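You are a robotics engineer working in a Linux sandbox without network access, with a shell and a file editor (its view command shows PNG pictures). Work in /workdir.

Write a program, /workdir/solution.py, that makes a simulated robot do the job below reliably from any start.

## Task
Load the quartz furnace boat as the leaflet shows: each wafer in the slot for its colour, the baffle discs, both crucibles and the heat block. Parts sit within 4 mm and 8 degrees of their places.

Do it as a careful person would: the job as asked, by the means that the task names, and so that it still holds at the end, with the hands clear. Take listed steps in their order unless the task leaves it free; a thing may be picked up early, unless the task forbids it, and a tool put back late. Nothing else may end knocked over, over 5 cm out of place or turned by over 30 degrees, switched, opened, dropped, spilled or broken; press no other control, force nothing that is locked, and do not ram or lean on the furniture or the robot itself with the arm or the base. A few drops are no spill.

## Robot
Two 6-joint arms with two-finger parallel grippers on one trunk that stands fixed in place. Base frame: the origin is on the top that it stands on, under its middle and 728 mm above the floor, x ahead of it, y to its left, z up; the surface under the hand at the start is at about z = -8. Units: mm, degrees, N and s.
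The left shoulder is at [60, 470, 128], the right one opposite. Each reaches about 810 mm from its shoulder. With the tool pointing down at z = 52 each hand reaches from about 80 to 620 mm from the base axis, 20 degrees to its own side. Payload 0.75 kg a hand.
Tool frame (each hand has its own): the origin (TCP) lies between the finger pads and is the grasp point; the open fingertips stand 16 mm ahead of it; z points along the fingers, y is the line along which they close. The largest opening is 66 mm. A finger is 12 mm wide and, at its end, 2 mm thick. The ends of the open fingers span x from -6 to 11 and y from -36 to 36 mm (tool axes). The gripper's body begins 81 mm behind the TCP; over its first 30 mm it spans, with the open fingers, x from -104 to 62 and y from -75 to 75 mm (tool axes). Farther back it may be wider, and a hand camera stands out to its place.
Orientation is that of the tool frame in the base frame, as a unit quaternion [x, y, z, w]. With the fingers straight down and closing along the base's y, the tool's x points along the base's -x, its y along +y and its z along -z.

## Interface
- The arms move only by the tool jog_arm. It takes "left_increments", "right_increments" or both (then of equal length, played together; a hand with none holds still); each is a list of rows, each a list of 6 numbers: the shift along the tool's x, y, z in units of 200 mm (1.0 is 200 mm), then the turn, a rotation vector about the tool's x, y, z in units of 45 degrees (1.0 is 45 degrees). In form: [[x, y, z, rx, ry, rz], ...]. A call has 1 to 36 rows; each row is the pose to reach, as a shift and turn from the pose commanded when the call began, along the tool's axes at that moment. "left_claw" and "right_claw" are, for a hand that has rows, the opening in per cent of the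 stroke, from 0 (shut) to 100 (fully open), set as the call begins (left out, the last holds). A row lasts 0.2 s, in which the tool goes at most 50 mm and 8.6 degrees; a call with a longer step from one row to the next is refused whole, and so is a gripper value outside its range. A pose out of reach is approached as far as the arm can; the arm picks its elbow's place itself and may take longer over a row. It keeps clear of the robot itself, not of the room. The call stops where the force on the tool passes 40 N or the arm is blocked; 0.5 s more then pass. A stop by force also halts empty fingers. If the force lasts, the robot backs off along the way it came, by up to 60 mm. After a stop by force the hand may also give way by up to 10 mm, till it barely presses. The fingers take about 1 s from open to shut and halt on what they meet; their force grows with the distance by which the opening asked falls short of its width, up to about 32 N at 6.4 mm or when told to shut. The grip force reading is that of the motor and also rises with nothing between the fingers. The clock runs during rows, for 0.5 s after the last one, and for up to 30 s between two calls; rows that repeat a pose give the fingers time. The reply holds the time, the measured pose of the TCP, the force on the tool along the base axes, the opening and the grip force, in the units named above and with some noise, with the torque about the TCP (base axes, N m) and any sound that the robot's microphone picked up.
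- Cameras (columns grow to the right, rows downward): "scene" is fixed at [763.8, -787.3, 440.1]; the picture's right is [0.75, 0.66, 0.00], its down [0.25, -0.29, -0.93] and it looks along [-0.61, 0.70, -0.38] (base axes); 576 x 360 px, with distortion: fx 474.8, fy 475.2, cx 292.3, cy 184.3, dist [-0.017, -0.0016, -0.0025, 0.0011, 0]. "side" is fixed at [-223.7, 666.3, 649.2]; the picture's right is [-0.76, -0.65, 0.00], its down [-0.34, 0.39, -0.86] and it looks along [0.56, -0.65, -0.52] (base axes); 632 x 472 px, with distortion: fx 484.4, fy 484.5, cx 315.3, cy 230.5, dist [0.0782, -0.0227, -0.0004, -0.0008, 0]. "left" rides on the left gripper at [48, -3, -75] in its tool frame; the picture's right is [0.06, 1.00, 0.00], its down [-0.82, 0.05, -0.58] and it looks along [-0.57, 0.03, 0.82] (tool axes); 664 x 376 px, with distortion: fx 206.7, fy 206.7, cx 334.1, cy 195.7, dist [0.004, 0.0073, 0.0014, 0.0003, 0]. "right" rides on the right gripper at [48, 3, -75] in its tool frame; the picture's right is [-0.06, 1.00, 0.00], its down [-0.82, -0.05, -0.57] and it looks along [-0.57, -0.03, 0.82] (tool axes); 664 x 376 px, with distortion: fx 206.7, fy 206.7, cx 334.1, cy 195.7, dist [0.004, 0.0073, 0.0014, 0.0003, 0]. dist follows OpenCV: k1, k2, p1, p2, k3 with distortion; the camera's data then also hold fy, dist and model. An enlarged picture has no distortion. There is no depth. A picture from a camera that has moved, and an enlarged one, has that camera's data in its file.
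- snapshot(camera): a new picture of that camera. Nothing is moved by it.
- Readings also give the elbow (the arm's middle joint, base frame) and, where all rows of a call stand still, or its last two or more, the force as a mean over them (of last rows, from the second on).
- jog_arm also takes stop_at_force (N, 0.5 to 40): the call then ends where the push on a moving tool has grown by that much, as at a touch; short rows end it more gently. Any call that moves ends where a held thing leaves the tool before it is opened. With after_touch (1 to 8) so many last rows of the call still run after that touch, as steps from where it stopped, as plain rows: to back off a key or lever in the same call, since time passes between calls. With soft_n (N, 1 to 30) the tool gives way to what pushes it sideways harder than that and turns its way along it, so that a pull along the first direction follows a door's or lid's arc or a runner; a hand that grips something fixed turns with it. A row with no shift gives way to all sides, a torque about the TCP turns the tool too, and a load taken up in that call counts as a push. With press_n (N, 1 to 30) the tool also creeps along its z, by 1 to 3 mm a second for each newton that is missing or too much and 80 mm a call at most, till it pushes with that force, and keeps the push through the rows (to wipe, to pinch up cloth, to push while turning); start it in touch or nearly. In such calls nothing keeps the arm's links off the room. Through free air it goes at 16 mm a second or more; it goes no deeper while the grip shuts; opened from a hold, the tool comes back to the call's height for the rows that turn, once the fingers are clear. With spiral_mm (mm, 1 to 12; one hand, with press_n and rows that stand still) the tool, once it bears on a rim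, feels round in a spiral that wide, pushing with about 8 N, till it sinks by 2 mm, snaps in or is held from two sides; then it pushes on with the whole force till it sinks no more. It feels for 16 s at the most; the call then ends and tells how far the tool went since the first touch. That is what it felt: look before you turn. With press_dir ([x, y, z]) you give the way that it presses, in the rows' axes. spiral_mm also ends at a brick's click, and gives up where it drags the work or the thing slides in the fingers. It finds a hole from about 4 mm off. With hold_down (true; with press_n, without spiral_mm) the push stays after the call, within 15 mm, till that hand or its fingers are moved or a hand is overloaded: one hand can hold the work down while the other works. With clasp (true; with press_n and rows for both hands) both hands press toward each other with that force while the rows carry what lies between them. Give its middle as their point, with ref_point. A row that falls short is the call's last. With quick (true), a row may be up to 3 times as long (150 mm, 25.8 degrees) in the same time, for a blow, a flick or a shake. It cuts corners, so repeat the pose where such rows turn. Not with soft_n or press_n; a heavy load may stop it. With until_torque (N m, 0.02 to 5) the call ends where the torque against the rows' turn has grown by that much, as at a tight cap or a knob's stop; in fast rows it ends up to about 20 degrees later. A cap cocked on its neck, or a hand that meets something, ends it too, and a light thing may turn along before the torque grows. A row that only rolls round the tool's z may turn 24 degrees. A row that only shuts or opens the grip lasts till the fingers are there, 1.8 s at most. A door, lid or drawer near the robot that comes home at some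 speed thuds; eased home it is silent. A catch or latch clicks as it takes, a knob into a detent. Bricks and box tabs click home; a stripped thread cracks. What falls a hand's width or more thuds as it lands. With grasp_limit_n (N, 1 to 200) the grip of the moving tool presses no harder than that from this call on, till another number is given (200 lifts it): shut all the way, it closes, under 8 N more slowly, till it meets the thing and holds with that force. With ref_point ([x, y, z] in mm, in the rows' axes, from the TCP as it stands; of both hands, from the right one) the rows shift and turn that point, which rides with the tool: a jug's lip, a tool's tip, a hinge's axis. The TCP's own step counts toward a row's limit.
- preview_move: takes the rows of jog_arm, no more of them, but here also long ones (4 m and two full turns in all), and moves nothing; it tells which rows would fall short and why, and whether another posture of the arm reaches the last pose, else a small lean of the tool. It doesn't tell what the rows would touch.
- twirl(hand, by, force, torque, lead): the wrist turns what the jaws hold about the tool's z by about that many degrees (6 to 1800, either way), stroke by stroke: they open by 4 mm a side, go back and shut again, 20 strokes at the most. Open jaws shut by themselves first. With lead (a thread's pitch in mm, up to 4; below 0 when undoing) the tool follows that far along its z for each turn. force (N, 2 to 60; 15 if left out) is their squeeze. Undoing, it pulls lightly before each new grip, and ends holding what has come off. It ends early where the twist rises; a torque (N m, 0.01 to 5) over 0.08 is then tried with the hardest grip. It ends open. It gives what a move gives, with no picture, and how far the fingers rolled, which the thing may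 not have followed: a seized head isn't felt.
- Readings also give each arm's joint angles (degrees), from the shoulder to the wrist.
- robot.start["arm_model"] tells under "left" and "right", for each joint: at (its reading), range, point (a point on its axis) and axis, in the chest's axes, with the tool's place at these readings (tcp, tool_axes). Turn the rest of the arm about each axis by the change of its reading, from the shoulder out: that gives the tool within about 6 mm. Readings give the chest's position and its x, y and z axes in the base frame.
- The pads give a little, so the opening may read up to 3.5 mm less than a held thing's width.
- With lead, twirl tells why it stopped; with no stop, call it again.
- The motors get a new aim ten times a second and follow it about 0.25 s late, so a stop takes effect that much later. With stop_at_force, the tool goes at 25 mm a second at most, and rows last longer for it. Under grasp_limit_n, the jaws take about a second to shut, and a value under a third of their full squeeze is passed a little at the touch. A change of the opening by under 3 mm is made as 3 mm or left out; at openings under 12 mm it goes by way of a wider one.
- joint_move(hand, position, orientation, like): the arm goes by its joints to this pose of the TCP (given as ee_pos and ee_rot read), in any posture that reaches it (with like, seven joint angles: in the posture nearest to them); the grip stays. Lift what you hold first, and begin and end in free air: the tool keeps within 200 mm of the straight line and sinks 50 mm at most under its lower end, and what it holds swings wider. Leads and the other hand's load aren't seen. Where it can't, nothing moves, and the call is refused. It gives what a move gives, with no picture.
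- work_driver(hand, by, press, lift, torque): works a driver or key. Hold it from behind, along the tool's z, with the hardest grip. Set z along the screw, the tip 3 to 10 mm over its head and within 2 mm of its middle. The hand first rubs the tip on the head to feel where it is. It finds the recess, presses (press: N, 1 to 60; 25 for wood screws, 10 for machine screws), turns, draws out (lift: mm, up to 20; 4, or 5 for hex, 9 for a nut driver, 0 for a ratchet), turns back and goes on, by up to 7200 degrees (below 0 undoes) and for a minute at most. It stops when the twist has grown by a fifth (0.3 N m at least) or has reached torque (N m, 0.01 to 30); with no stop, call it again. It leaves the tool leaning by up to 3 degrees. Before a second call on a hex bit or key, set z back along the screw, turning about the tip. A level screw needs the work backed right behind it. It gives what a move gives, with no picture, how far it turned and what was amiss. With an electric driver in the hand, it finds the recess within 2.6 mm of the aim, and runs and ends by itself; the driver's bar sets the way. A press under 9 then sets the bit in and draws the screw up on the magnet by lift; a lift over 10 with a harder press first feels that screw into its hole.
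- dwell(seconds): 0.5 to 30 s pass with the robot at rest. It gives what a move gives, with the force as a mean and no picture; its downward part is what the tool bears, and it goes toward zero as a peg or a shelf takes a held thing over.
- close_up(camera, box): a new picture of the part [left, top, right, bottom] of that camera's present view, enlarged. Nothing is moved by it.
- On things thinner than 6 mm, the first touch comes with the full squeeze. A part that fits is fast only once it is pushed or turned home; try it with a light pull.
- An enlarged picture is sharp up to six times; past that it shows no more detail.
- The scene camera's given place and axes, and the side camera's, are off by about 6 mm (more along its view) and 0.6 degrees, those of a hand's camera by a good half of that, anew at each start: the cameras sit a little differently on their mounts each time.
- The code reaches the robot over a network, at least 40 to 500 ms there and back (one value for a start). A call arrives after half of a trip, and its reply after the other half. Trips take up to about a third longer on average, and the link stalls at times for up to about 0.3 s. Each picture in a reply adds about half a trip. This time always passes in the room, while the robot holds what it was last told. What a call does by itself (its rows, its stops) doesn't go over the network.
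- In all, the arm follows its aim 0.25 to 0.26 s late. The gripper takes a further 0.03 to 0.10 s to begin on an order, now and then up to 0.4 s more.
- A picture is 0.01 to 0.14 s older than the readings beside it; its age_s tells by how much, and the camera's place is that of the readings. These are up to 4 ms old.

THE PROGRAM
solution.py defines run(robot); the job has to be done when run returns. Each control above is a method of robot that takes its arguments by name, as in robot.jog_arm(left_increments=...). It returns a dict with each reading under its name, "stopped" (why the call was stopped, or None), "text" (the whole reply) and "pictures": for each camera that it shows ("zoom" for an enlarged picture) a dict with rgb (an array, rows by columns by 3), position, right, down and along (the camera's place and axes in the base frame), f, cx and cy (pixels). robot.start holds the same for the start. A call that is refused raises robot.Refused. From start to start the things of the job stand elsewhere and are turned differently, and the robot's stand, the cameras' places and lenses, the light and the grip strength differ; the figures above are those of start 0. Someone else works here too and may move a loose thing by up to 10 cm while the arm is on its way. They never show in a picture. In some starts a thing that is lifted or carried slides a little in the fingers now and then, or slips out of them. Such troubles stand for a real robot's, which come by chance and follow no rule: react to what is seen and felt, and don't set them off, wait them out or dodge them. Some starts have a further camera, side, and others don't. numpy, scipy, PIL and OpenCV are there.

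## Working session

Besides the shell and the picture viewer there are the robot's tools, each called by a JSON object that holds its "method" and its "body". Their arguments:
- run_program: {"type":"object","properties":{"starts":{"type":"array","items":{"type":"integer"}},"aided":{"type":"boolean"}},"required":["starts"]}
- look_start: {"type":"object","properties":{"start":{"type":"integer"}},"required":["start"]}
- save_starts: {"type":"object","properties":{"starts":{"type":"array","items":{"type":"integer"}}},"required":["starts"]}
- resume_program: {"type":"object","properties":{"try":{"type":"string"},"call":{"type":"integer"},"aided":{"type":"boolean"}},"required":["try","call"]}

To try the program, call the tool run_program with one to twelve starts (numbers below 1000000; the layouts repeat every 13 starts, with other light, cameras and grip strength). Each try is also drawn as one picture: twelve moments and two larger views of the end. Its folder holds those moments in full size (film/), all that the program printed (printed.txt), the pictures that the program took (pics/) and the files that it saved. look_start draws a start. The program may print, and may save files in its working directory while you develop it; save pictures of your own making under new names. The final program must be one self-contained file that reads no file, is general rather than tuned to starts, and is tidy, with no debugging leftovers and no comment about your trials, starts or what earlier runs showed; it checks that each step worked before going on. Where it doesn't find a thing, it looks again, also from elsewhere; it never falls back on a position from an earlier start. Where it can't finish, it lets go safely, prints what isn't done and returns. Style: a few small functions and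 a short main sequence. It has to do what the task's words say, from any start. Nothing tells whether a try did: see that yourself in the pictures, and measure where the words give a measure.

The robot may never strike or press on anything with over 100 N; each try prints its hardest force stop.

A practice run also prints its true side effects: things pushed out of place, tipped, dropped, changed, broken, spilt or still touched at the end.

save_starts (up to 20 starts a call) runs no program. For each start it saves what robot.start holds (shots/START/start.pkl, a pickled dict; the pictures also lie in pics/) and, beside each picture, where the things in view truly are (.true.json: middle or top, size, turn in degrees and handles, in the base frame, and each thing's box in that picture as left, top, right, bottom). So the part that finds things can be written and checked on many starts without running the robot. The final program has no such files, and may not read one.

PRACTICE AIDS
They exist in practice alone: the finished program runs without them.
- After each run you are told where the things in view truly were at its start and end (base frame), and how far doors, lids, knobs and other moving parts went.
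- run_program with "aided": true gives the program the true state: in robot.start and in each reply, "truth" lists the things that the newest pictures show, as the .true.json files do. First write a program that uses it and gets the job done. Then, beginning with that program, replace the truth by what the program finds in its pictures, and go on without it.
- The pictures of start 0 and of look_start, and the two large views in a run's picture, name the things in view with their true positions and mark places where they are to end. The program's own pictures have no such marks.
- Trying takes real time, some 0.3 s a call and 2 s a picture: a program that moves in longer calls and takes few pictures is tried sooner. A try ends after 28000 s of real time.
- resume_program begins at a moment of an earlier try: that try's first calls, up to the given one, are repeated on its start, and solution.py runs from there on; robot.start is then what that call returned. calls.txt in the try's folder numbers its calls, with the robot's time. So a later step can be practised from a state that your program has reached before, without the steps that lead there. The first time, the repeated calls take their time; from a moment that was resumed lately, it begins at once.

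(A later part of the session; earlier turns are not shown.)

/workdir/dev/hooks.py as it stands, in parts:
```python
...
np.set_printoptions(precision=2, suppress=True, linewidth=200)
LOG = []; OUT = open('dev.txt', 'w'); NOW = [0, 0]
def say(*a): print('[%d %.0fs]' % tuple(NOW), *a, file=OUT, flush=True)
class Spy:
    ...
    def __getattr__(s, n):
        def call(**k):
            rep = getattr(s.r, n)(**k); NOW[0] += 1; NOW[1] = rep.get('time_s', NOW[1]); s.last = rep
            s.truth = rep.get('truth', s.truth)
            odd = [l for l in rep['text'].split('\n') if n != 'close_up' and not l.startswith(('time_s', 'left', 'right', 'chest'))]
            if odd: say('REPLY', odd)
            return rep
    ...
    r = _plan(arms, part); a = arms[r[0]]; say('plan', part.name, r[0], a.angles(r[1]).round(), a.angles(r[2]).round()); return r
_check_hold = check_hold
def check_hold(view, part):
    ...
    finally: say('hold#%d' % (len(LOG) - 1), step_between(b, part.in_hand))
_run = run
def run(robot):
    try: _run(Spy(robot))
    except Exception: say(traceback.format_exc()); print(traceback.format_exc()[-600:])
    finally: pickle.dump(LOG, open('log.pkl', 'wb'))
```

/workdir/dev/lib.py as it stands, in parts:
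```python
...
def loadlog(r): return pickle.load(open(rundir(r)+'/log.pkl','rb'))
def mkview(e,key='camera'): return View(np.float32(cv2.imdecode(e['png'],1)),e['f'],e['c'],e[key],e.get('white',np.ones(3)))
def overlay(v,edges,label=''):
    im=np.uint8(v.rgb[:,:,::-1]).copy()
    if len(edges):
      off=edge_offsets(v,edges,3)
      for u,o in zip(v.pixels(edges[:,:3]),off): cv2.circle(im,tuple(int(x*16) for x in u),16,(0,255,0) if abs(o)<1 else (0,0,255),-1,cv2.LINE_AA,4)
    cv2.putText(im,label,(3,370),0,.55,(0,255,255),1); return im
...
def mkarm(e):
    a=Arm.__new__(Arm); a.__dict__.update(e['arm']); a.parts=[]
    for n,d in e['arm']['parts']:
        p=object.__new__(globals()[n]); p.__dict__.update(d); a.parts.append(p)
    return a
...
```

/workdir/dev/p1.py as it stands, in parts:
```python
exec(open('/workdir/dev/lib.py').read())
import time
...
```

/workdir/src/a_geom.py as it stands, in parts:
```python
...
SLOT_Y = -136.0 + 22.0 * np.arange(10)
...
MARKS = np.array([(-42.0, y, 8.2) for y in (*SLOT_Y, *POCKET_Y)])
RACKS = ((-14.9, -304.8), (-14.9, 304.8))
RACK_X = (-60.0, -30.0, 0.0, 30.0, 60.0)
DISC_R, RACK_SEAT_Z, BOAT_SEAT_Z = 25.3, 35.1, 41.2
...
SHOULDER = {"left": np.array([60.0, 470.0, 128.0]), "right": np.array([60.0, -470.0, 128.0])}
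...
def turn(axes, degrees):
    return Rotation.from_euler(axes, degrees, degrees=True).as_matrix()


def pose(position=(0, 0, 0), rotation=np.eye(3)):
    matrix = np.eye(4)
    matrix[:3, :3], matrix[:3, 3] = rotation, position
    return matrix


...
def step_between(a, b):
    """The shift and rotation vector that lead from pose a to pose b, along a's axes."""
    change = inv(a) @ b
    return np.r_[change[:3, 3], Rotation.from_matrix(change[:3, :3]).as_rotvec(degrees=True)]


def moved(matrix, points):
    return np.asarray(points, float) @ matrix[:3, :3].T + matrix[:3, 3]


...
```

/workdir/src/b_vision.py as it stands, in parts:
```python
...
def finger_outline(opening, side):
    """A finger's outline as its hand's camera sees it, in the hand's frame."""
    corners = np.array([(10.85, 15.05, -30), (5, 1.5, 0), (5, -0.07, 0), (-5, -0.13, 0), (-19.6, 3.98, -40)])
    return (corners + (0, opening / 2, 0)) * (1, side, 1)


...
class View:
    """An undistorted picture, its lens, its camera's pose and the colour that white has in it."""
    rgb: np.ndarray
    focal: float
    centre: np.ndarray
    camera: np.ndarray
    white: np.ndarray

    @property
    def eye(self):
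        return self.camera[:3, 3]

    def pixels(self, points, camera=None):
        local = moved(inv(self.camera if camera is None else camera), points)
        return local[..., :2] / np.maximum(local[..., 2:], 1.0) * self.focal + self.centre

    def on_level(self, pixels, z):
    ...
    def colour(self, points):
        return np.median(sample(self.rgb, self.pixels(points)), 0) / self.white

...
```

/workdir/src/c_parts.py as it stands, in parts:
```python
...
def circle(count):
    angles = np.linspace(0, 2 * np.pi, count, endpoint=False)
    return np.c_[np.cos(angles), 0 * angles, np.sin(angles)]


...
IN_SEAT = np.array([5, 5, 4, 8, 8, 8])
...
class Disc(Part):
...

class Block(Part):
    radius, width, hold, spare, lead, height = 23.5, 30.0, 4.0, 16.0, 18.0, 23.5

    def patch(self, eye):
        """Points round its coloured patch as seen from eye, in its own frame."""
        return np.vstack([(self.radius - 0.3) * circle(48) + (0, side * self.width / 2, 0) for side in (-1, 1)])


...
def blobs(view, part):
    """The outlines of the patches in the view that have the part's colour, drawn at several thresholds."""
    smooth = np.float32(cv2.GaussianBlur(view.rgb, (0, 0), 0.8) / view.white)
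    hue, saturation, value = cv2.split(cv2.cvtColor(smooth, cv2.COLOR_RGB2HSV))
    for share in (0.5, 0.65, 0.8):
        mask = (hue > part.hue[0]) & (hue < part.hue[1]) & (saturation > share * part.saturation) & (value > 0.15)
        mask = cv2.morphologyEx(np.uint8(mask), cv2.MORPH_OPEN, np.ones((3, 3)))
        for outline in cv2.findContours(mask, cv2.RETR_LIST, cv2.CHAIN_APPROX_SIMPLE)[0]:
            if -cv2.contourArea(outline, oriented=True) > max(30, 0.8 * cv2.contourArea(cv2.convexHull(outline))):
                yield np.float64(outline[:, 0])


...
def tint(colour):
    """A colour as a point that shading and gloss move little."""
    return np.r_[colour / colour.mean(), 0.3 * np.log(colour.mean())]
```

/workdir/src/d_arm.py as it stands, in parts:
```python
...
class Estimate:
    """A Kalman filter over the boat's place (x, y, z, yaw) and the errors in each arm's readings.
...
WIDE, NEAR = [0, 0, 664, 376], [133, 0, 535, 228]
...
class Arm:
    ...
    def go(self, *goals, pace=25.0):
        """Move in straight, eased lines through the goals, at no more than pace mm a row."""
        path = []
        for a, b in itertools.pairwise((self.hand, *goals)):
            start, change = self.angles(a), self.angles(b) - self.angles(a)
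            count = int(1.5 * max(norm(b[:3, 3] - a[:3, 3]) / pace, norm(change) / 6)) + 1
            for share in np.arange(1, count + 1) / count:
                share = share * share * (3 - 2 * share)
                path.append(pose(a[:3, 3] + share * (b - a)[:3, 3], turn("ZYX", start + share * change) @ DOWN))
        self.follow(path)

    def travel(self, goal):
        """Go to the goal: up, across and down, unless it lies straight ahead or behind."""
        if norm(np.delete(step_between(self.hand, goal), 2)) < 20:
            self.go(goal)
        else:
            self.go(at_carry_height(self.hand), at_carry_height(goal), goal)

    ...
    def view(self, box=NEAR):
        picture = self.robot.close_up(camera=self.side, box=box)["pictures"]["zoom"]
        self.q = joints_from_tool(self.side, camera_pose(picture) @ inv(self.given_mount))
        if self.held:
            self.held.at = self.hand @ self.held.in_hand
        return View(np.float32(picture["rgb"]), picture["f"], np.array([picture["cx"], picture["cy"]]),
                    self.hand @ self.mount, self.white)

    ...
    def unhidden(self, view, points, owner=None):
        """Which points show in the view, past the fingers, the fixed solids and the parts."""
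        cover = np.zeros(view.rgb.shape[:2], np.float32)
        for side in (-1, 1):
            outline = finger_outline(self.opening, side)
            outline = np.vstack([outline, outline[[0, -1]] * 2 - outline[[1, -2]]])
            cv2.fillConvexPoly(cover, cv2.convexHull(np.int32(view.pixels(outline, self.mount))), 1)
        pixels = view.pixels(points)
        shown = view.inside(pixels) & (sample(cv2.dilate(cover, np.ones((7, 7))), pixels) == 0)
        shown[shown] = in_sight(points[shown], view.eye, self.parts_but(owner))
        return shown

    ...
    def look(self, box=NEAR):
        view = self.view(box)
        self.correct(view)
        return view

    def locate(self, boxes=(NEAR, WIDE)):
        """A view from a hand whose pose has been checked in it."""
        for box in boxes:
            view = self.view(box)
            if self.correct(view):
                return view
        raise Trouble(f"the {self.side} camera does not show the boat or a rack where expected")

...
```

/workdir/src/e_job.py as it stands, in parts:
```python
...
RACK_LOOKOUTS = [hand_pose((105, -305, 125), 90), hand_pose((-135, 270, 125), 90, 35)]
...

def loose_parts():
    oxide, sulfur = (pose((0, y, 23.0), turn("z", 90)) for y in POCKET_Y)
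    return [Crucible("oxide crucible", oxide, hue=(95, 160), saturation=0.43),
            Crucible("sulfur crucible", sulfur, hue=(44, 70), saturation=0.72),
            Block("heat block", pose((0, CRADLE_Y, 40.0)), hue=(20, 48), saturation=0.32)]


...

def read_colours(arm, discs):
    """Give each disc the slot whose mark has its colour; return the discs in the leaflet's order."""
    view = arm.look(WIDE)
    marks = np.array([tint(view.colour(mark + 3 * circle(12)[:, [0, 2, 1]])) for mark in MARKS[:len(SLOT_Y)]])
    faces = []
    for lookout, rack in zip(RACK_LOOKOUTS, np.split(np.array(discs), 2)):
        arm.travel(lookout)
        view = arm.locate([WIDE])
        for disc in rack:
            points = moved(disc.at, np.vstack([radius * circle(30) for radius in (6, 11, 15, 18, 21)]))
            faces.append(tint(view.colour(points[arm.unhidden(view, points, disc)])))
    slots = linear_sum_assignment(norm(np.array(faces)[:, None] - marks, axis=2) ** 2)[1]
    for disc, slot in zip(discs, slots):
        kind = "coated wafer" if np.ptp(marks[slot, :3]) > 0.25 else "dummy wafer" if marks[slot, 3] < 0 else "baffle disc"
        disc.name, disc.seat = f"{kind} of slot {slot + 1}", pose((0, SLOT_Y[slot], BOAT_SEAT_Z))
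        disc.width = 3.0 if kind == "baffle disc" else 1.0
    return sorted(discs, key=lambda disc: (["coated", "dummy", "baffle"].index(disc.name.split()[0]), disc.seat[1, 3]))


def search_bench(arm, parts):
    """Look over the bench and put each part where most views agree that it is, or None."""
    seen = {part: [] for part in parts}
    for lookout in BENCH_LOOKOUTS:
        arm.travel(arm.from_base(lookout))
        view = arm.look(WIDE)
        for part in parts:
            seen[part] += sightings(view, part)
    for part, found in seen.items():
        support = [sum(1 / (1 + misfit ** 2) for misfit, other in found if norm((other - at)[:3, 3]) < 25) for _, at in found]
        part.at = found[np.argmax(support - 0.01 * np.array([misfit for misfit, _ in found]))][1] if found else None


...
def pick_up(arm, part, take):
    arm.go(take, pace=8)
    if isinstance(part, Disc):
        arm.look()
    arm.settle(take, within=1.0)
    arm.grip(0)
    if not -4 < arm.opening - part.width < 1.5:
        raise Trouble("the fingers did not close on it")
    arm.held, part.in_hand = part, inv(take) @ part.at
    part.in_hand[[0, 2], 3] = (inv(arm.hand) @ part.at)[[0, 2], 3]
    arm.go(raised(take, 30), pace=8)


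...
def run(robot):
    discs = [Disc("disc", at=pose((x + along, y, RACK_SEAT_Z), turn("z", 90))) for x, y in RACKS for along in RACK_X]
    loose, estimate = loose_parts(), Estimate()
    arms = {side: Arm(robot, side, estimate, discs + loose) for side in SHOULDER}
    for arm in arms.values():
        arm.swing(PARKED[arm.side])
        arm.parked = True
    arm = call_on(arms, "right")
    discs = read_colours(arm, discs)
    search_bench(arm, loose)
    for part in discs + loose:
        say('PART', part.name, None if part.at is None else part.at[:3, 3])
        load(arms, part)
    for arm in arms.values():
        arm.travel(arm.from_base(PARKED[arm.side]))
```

View /workdir/dev/a.png

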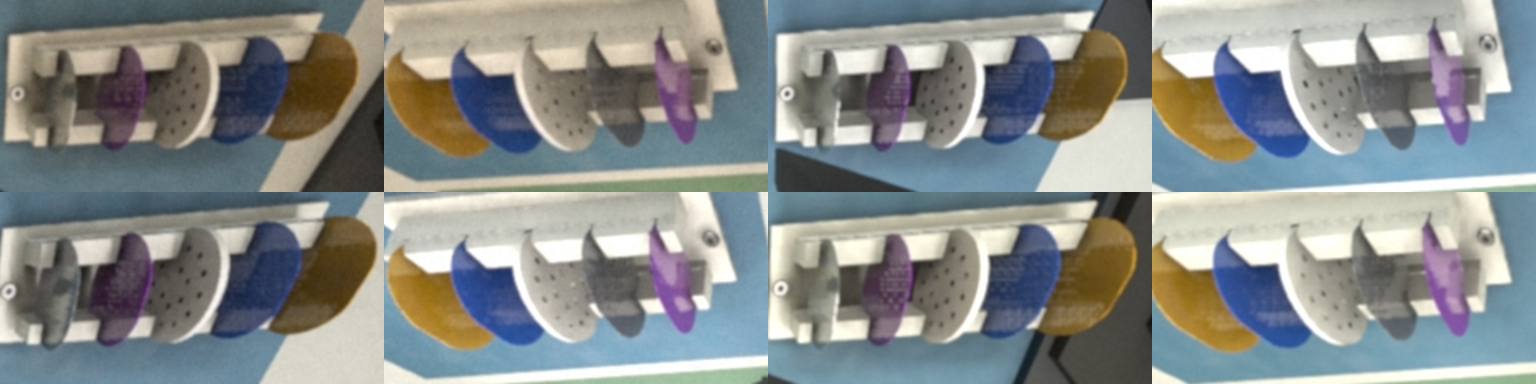

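```bash
cd /workdir && python3 - <<'EOF'
s=open('src/b_vision.py').read()
s=s.replace('''its lens, its camera's pose and the colour that white has in it."""''','''its lens, its camera's pose, the colour of white in it, and where the fingers are."""''')
s=s.replace('''    white: np.ndarray
''','''    white: np.ndarray
    fingers: np.ndarray
''')
open('src/b_vision.py','w').write(s)
s=open('src/c_parts.py').read()
s=s.replace('& (value > 0.15)','& (view.fingers == 0)').replace('hue, saturation, value =','hue, saturation, _ =')
s=s.replace('''    """A colour as a point that shading and gloss move little."""
    return np.r_[colour / colour.mean(), 0.3 * np.log(colour.mean())]''','''    return colour / colour.mean()''')
s=s.replace('''class Block(Part):''','''class Baffle(Disc):
    width = 3.0


class Block(Part):''')
open('src/c_parts.py','w').write(s)
s=open('src/d_arm.py').read()
s=s.replace('norm(change) / 6)','norm(change) / 5)')
s=s.replace('''        return View(np.float32(picture["rgb"]), picture["f"], np.array([picture["cx"], picture["cy"]]),
                    self.hand @ self.mount, self.white)''','''        view = View(np.float32(picture["rgb"]), picture["f"], np.array([picture["cx"], picture["cy"]]),
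                    self.hand @ self.mount, self.white, np.zeros(picture["rgb"].shape[:2], np.float32))
        self.cover(view)
        return view

    def cover(self, view):
        for side in (-1, 1):
            outline = finger_outline(self.opening, side)
            outline = np.vstack([outline, outline[[0, -1]] * 2 - outline[[1, -2]]])
            cv2.fillConvexPoly(view.fingers, cv2.convexHull(np.int32(view.pixels(outline, self.mount))), 1)''')
a=s.index('        cover = np.zeros'); b=s.index('        pixels = view.pixels(points)')
s=s[:a]+s[b:]
s=s.replace('cv2.dilate(cover,','cv2.dilate(view.fingers,')
open('src/d_arm.py','w').write(s)
s=open('src/e_job.py').read()
a=s.index('def read_colours'); b=s.index('def search_bench')
s=s[:a]+'''def read_colours(arm, racks):
    """Give each disc the slot whose mark has its colour; return the discs in the leaflet's order."""
    view = arm.look(WIDE)
    marks = np.array([tint(view.colour(mark + 3 * circle(12)[:, [0, 2, 1]])) for mark in MARKS[1:9]])
    faces = {}
    for lookout, rack in zip(RACK_LOOKOUTS, racks):
        arm.travel(lookout)
        view = arm.locate([WIDE])
        for disc in rack:
            if not isinstance(disc, Baffle):
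                points = moved(disc.at, np.vstack([radius * circle(30) for radius in (6, 11, 15, 18, 21)]))
                faces[disc] = tint(view.colour(points[arm.unhidden(view, points, disc)]))
    matches = linear_sum_assignment(norm(np.array(list(faces.values()))[:, None] - marks, axis=2) ** 2)[1]
    baffles = [disc for rack in racks for disc in rack if disc not in faces]
    steps = [(0 if np.ptp(marks[match]) > 0.25 else 1, match + 1, disc) for disc, match in zip(faces, matches)]
    steps = sorted(steps + [(2, slot, disc) for disc, slot in zip(baffles, (0, 9))])
    for kind, slot, disc in steps:
        disc.name = f"{('coated wafer', 'dummy wafer', 'baffle disc')[kind]} of slot {slot + 1}"
        disc.seat = pose((0, SLOT_Y[slot], BOAT_SEAT_Z))
    return [disc for _, _, disc in steps]


'''+s[b:]
s=s.replace('def loose_parts():','''def discs_in_rack(x, y):
    """A rack's discs; only its middle slot is cut for a thick one."""
    return [(Disc if along else Baffle)("disc", at=pose((x + along, y, RACK_SEAT_Z), turn("z", 90))) for along in RACK_X]


def loose_parts():''')
s=s.replace('''    discs = [Disc("disc", at=pose((x + along, y, RACK_SEAT_Z), turn("z", 90))) for x, y in RACKS for along in RACK_X]
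    loose, estimate = loose_parts(), Estimate()
    arms = {side: Arm(robot, side, estimate, discs + loose) for side in SHOULDER}''','''    racks, loose, estimate = [discs_in_rack(*rack) for rack in RACKS], loose_parts(), Estimate()
    arms = {side: Arm(robot, side, estimate, sum(racks, loose)) for side in SHOULDER}''').replace('read_colours(arm, discs)','read_colours(arm, racks)')
s=s.replace("    if not -4 < arm.opening","    say('opening', arm.opening, 'miss', step_between(take, arm.hand))\n    if not -4 < arm.opening")
open('src/e_job.py','w').write(s)
s=open('dev/hooks.py').read()
s=s.replace("s.truth = rep.get('truth', s.truth)","s.truth = TRUTH[0] = rep.get('truth', s.truth)").replace("LOG = [];","LOG = []; TRUTH = [None];")
a=s.index('_check_hold ='); b=s.index('_run = run')
s=s[:a]+'''def snap(kind, view, part, **k):
    LOG.append(dict(kind=kind, call=NOW[0], png=cv2.imencode('.png', np.uint8(view.rgb))[1], fingers=cv2.imencode('.png', np.uint8(view.fingers))[1], f=view.focal, c=view.centre, white=view.white, camera=view.camera, fit=0, edges=np.zeros((0, 10)), part=(type(part).__name__, copy.deepcopy(vars(part))), truth=TRUTH[0], **k))
_check_hold = check_hold
def check_hold(*a):
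    view, part = a[-2:]; snap('hold', view, part); b = part.in_hand.copy(); n = len(LOG) - 1
    try: return _check_hold(*a)
    finally: say('hold#%d' % n, step_between(b, part.in_hand))
_fit_near = fit_near
def fit_near(view, part, guess, freedom):
    if freedom is IN_SEAT: snap('seated', view, part)
    return _fit_near(view, part, guess, freedom)
'''+s[b:]
s=s.replace("print(traceback.format_exc()[-600:])","print(traceback.format_exc()[-200:])")
open('dev/hooks.py','w').write(s)
s=open('dev/lib.py').read()
a=s.index('def mkview'); b=s.index('def overlay')
s=s[:a]+'''def mkview(e,key='camera'):
    im=np.float32(cv2.imdecode(e['png'],1)); v=View(im,e['f'],e['c'],e[key],e.get('white',np.ones(3)),np.float32(cv2.imdecode(e['fingers'],0)) if 'fingers' in e else np.zeros(im.shape[:2],np.float32))
    if e.get('arm'): mkarm(e).cover(v)
    return v
'''+s[b:]
open('dev/lib.py','w').write(s)
open('dev/looseonly.py','w').write('''

def read_colours(arm, racks): return []
''')
EOF
dev/build.sh dev/looseonly.py dev/hooks.py
```

```text
(no output)
```

{"method": "run_program", "body": {"starts": [0,1,15,19,24,25], "aided": true}}

```text
start 0: the program ran to its end; ended at 278 s after 142 calls; force stops 0; side effects: none; picture: runs/013_start0/film.png
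truly, at the start (base frame, mm): coated wafer middle [220.0, 155.0, 27.0], turned 2.0 degrees; dummy wafer middle [250.0, 156.0, 27.0], turned 2.0 degrees; baffle disc middle [280.0, 158.0, 27.0], turned 2.0 degrees; coated wafer middle [310.0, 159.0, 27.0], turned 2.0 degrees; coated wafer middle [340.0, 160.0, 27.0], turned 2.0 degrees; coated wafer middle [245.0, -454.0, 27.0], turned 2.0 degrees; coated wafer middle [274.0, -453.0, 27.0], turned 2.0 degrees; baffle disc middle [304.0, -452.0, 27.0], turned 2.0 degrees; coated wafer middle [334.0, -451.0, 27.0], turned 2.0 degrees; dummy wafer middle [364.0, -450.0, 27.0], turned 2.0 degrees; sulfur crucible middle [426.0, -138.0, 3.0], turned 95.0 degrees; oxide crucible middle [85.0, 117.0, 3.0], turned -79.0 degrees; heat block middle [214.0, -302.0, 15.0], turned 83.0 degrees; gun chimney middle [249.0, 567.0, 87.0], turned -88.0 degrees; ground shield middle [249.0, 567.0, 47.0], turned -88.0 degrees; eroded target middle [246.0, 396.0, 20.0], turned -88.0 degrees
truly, at the end (base frame, mm): coated wafer middle [220.0, 155.0, 27.0], turned 2.0 degrees; dummy wafer middle [250.0, 156.0, 27.0], turned 2.0 degrees; baffle disc middle [280.0, 158.0, 27.0], turned 2.0 degrees; coated wafer middle [310.0, 159.0, 27.0], turned 2.0 degrees; coated wafer middle [340.0, 160.0, 27.0], turned 2.0 degrees; coated wafer middle [245.0, -454.0, 27.0], turned 2.0 degrees; coated wafer middle [274.0, -453.0, 27.0], turned 2.0 degrees; baffle disc middle [304.0, -452.0, 27.0], turned 2.0 degrees; coated wafer middle [334.0, -451.0, 27.0], turned 2.0 degrees; dummy wafer middle [364.0, -450.0, 27.0], turned 2.0 degrees; sulfur crucible middle [300.0, 19.0, 15.0], turned -88.0 degrees; oxide crucible middle [303.0, -37.0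, 15.0], turned 92.0 degrees; heat block middle [314.0, -321.0, 29.0], turned -88.0 degrees; gun chimney middle [249.0, 567.0, 87.0], turned -88.0 degrees; ground shield middle [249.0, 567.0, 47.0], turned -88.0 degrees; eroded target middle [246.0, 396.0, 20.0], turned -88.0 degrees

start 1: the program ran to its end; ended at 148 s after 104 calls; force stops 0; side effects: none; picture: runs/013_start1/film.png
truly, at the start (base frame, mm): coated wafer middle [216.0, 108.0, 25.0], turned 0.0 degrees; dummy wafer middle [246.0, 108.0, 25.0], turned 0.0 degrees; baffle disc middle [276.0, 108.0, 25.0], turned 0.0 degrees; coated wafer middle [306.0, 108.0, 25.0], turned 0.0 degrees; coated wafer middle [336.0, 108.0, 25.0], turned 0.0 degrees; coated wafer middle [216.0, -502.0, 25.0], turned 0.0 degrees; coated wafer middle [246.0, -502.0, 25.0], turned 0.0 degrees; baffle disc middle [276.0, -502.0, 25.0], turned 0.0 degrees; coated wafer middle [306.0, -502.0, 25.0], turned 0.0 degrees; dummy wafer middle [336.0, -502.0, 25.0], turned 0.0 degrees; sulfur crucible middle [359.0, -197.0, 1.0], turned 2.0 degrees; oxide crucible middle [138.0, 17.0, 1.0], turned 45.0 degrees; heat block middle [490.0, -379.0, 14.0], turned -29.0 degrees; quartz boat middle [291.0, -197.0, 13.0], turned -90.0 degrees; furnace boat leaflet middle [575.0, -80.0, 123.0], turned -91.0 degrees; eroded target middle [251.0, 348.0, 18.0], turned -90.0 degrees
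truly, at the end (base frame, mm): coated wafer middle [216.0, 108.0, 25.0], turned 0.0 degrees; dummy wafer middle [246.0, 108.0, 25.0], turned 0.0 degrees; baffle disc middle [276.0, 108.0, 25.0], turned 0.0 degrees; coated wafer middle [306.0, 108.0, 25.0], turned 0.0 degrees; coated wafer middle [336.0, 108.0, 25.0], turned 0.0 degrees; coated wafer middle [216.0, -502.0, 25.0], turned 0.0 degrees; coated wafer middle [246.0, -502.0, 25.0], turned 0.0 degrees; baffle disc middle [276.0, -502.0, 25.0], turned 0.0 degrees; coated wafer middle [306.0, -502.0, 25.0], turned 0.0 degrees; dummy wafer middle [336.0, -502.0, 25.0], turned 0.0 degrees; sulfur crucible middle [291.0, -30.0, 13.0], turned 89.0 degrees; oxide crucible middle [292.0, -86.0, 13.0], turned 90.0 degrees; heat block middle [291.0, -372.0, 26.0], turned -90.0 degrees; gun chimney middle [261.0, 518.0, 85.0], turned -90.0 degrees; ground shield middle [261.0, 518.0, 45.0], turned -90.0 degrees; eroded target middle [251.0, 348.0, 18.0], turned -90.0 degrees

start 15: the program ran to its end; ended at 171 s after 117 calls; force stops 0; side effects: none; picture: runs/013_start15/film.png
truly, at the start (base frame, mm): coated wafer middle [196.0, 229.0, 25.0], turned 0.0 degrees; dummy wafer middle [226.0, 229.0, 25.0], turned 0.0 degrees; baffle disc middle [255.0, 229.0, 25.0], turned 0.0 degrees; coated wafer middle [286.0, 229.0, 25.0], turned 0.0 degrees; coated wafer middle [316.0, 229.0, 25.0], turned 0.0 degrees; coated wafer middle [196.0, -381.0, 25.0], turned 0.0 degrees; coated wafer middle [226.0, -381.0, 25.0], turned 0.0 degrees; baffle disc middle [256.0, -381.0, 25.0], turned 0.0 degrees; coated wafer middle [286.0, -381.0, 25.0], turned 0.0 degrees; dummy wafer middle [316.0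, -381.0, 25.0], turned 0.0 degrees; sulfur crucible middle [410.0, 138.0, 1.0], turned -54.0 degrees; oxide crucible middle [63.0, -82.0, 1.0], turned 90.0 degrees; heat block middle [156.0, -54.0, 13.0], turned 78.0 degrees; quartz boat middle [271.0, -76.0, 13.0], turned -90.0 degrees; furnace boat leaflet middle [538.0, -179.0, 123.0], turned -75.0 degrees
truly, at the end (base frame, mm): coated wafer middle [196.0, 229.0, 25.0], turned 0.0 degrees; dummy wafer middle [226.0, 229.0, 25.0], turned 0.0 degrees; baffle disc middle [255.0, 229.0, 25.0], turned 0.0 degrees; coated wafer middle [286.0, 229.0, 25.0], turned 0.0 degrees; coated wafer middle [316.0, 229.0, 25.0], turned 0.0 degrees; coated wafer middle [196.0, -381.0, 25.0], turned 0.0 degrees; coated wafer middle [226.0, -381.0, 25.0], turned 0.0 degrees; baffle disc middle [256.0, -381.0, 25.0], turned 0.0 degrees; coated wafer middle [286.0, -381.0, 25.0], turned 0.0 degrees; dummy wafer middle [316.0, -381.0, 25.0], turned 0.0 degrees; sulfur crucible middle [271.0, 90.0, 13.0], turned -89.0 degrees; oxide crucible middle [270.0, 32.0, 16.0], turned 89.0 degrees; heat block middle [271.0, -250.0, 26.0], turned 90.0 degrees; furnace boat leaflet middle [538.0, -179.0, 123.0], turned -75.0 degrees; magnetron leaflet middle [609.0, 639.0, 123.0], turned -90.0 degrees; quartz boat middle [271.0, -76.0, 13.0], turned -90.0 degrees

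start 19: the program ran to its end; ended at 150 s after 99 calls; force stops 0; side effects: none; picture: runs/013_start19/film.png
truly, at the start (base frame, mm): coated wafer middle [220.0, 174.0, 33.0], turned 3.0 degrees; dummy wafer middle [250.0, 175.0, 33.0], turned 3.0 degrees; baffle disc middle [280.0, 176.0, 33.0], turned 3.0 degrees; coated wafer middle [310.0, 178.0, 33.0], turned 3.0 degrees; coated wafer middle [340.0, 179.0, 33.0], turned 3.0 degrees; coated wafer middle [249.0, -436.0, 33.0], turned 3.0 degrees; coated wafer middle [279.0, -434.0, 33.0], turned 3.0 degrees; baffle disc middle [309.0, -433.0, 33.0], turned 3.0 degrees; coated wafer middle [339.0, -431.0, 33.0], turned 3.0 degrees; dummy wafer middle [369.0, -430.0, 33.0], turned 3.0 degrees; sulfur crucible middle [375.0, -131.0, 9.0], turned -25.0 degrees; oxide crucible middle [98.0, -100.0, 9.0], turned 67.0 degrees; heat block middle [160.0, -182.0, 21.0], turned -63.0 degrees; gun chimney middle [246.0, 585.0, 93.0], turned -87.0 degrees; eroded target middle [244.0, 415.0, 26.0], turned -87.0 degrees; ground shield middle [246.0, 585.0, 53.0], turned -87.0 degrees
truly, at the end (base frame, mm): coated wafer middle [220.0, 174.0, 33.0], turned 3.0 degrees; dummy wafer middle [250.0, 175.0, 33.0], turned 3.0 degrees; baffle disc middle [280.0, 176.0, 33.0], turned 3.0 degrees; coated wafer middle [310.0, 178.0, 33.0], turned 3.0 degrees; coated wafer middle [340.0, 179.0, 33.0], turned 3.0 degrees; coated wafer middle [249.0, -436.0, 33.0], turned 3.0 degrees; coated wafer middle [279.0, -434.0, 33.0], turned 3.0 degrees; baffle disc middle [309.0, -433.0, 33.0], turned 3.0 degrees; coated wafer middle [339.0, -431.0, 33.0], turned 3.0 degrees; dummy wafer middle [369.0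, -430.0, 33.0], turned 3.0 degrees; sulfur crucible middle [302.0, 36.0, 24.0], turned -88.0 degrees; oxide crucible middle [304.0, -19.0, 24.0], turned 94.0 degrees; heat block middle [317.0, -301.0, 34.0], turned -87.0 degrees; gun chimney middle [246.0, 585.0, 93.0], turned -87.0 degrees; ground shield middle [246.0, 585.0, 53.0], turned -87.0 degrees; eroded target middle [244.0, 415.0, 26.0], turned -87.0 degrees

start 24: the program ran to its end; ended at 114 s after 84 calls; force stops 0; side effects: none; picture: runs/013_start24/film.png
truly, at the start (base frame, mm): coated wafer middle [240.0, 210.0, 28.0], turned 2.0 degrees; dummy wafer middle [270.0, 211.0, 28.0], turned 2.0 degrees; baffle disc middle [300.0, 213.0, 28.0], turned 2.0 degrees; coated wafer middle [330.0, 214.0, 28.0], turned 2.0 degrees; coated wafer middle [360.0, 215.0, 28.0], turned 2.0 degrees; coated wafer middle [266.0, -399.0, 28.0], turned 2.0 degrees; coated wafer middle [296.0, -398.0, 28.0], turned 2.0 degrees; baffle disc middle [326.0, -397.0, 28.0], turned 2.0 degrees; coated wafer middle [356.0, -395.0, 28.0], turned 2.0 degrees; dummy wafer middle [386.0, -394.0, 28.0], turned 2.0 degrees; sulfur crucible middle [447.0, -159.0, 4.0], turned -47.0 degrees; oxide crucible middle [181.0, -240.0, 4.0], turned 125.0 degrees; heat block middle [433.0, -73.0, 16.0], turned 169.0 degrees; quartz boat middle [328.0, -91.0, 16.0], turned -88.0 degrees; furnace boat leaflet middle [624.0, -82.0, 126.0], turned -80.0 degrees; eroded target middle [265.0, 451.0, 21.0], turned -88.0 degrees
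truly, at the end (base frame, mm): coated wafer middle [240.0, 210.0, 28.0], turned 2.0 degrees; dummy wafer middle [270.0, 211.0, 28.0], turned 2.0 degrees; baffle disc middle [300.0, 213.0, 28.0], turned 2.0 degrees; coated wafer middle [330.0, 214.0, 28.0], turned 2.0 degrees; coated wafer middle [360.0, 215.0, 28.0], turned 2.0 degrees; coated wafer middle [266.0, -399.0, 28.0], turned 2.0 degrees; coated wafer middle [296.0, -398.0, 28.0], turned 2.0 degrees; baffle disc middle [326.0, -397.0, 28.0], turned 2.0 degrees; coated wafer middle [356.0, -395.0, 28.0], turned 2.0 degrees; dummy wafer middle [386.0, -394.0, 28.0], turned 2.0 degrees; sulfur crucible middle [321.0, 74.0, 16.0], turned 91.0 degrees; oxide crucible middle [323.0, 18.0, 16.0], turned 92.0 degrees; heat block middle [433.0, -73.0, 16.0], turned 169.0 degrees; quartz boat middle [328.0, -91.0, 16.0], turned -88.0 degrees; gun chimney middle [268.0, 622.0, 88.0], turned -88.0 degrees; eroded target middle [265.0, 451.0, 21.0], turned -88.0 degrees
^^^^^^^^^^^^
  File "solution.py", line 368, in grasp
    yaw = np.degrees(np.arctan2(-at[0, 1], at[1, 1]))
                                 ~~^^^^^^
TypeError: 'NoneType' object is not subscriptable

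start 25: the program ran to its end; ended at 204 s after 115 calls; force stops 0; side effects: none; picture: runs/013_start25/film.png
truly, at the start (base frame, mm): coated wafer middle [254.0, 187.0, 34.0], turned 1.0 degrees; dummy wafer middle [284.0, 187.0, 34.0], turned 1.0 degrees; baffle disc middle [314.0, 188.0, 34.0], turned 1.0 degrees; coated wafer middle [344.0, 188.0, 34.0], turned 1.0 degrees; coated wafer middle [374.0, 189.0, 34.0], turned 1.0 degrees; coated wafer middle [266.0, -423.0, 34.0], turned 1.0 degrees; coated wafer middle [296.0, -423.0, 34.0], turned 1.0 degrees; baffle disc middle [326.0, -422.0, 34.0], turned 1.0 degrees; coated wafer middle [356.0, -421.0, 34.0], turned 1.0 degrees; dummy wafer middle [386.0, -421.0, 34.0], turned 1.0 degrees; sulfur crucible middle [447.0, 23.0, 10.0], turned 35.0 degrees; oxide crucible middle [212.0, -172.0, 10.0], turned 53.0 degrees; heat block middle [499.0, -417.0, 22.0], turned 72.0 degrees; gun chimney middle [291.0, 598.0, 94.0], turned -89.0 degrees; ground shield middle [291.0, 598.0, 54.0], turned -89.0 degrees; eroded target middle [285.0, 427.0, 27.0], turned -89.0 degrees
truly, at the end (base frame, mm): coated wafer middle [254.0, 187.0, 34.0], turned 1.0 degrees; dummy wafer middle [284.0, 187.0, 34.0], turned 1.0 degrees; baffle disc middle [314.0, 188.0, 34.0], turned 1.0 degrees; coated wafer middle [344.0, 188.0, 34.0], turned 1.0 degrees; coated wafer middle [374.0, 189.0, 34.0], turned 1.0 degrees; coated wafer middle [266.0, -423.0, 34.0], turned 1.0 degrees; coated wafer middle [296.0, -423.0, 34.0], turned 1.0 degrees; baffle disc middle [326.0, -422.0, 34.0], turned 1.0 degrees; coated wafer middle [356.0, -421.0, 34.0], turned 1.0 degrees; dummy wafer middle [386.0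, -421.0, 34.0], turned 1.0 degrees; sulfur crucible middle [332.0, 49.0, 22.0], turned 92.0 degrees; oxide crucible middle [333.0, -6.0, 22.0], turned 91.0 degrees; heat block middle [338.0, -293.0, 35.0], turned -89.0 degrees; gun chimney middle [291.0, 598.0, 94.0], turned -89.0 degrees; eroded target middle [285.0, 427.0, 27.0], turned -89.0 degrees; ground shield middle [291.0, 598.0, 54.0], turned -89.0 degrees
```

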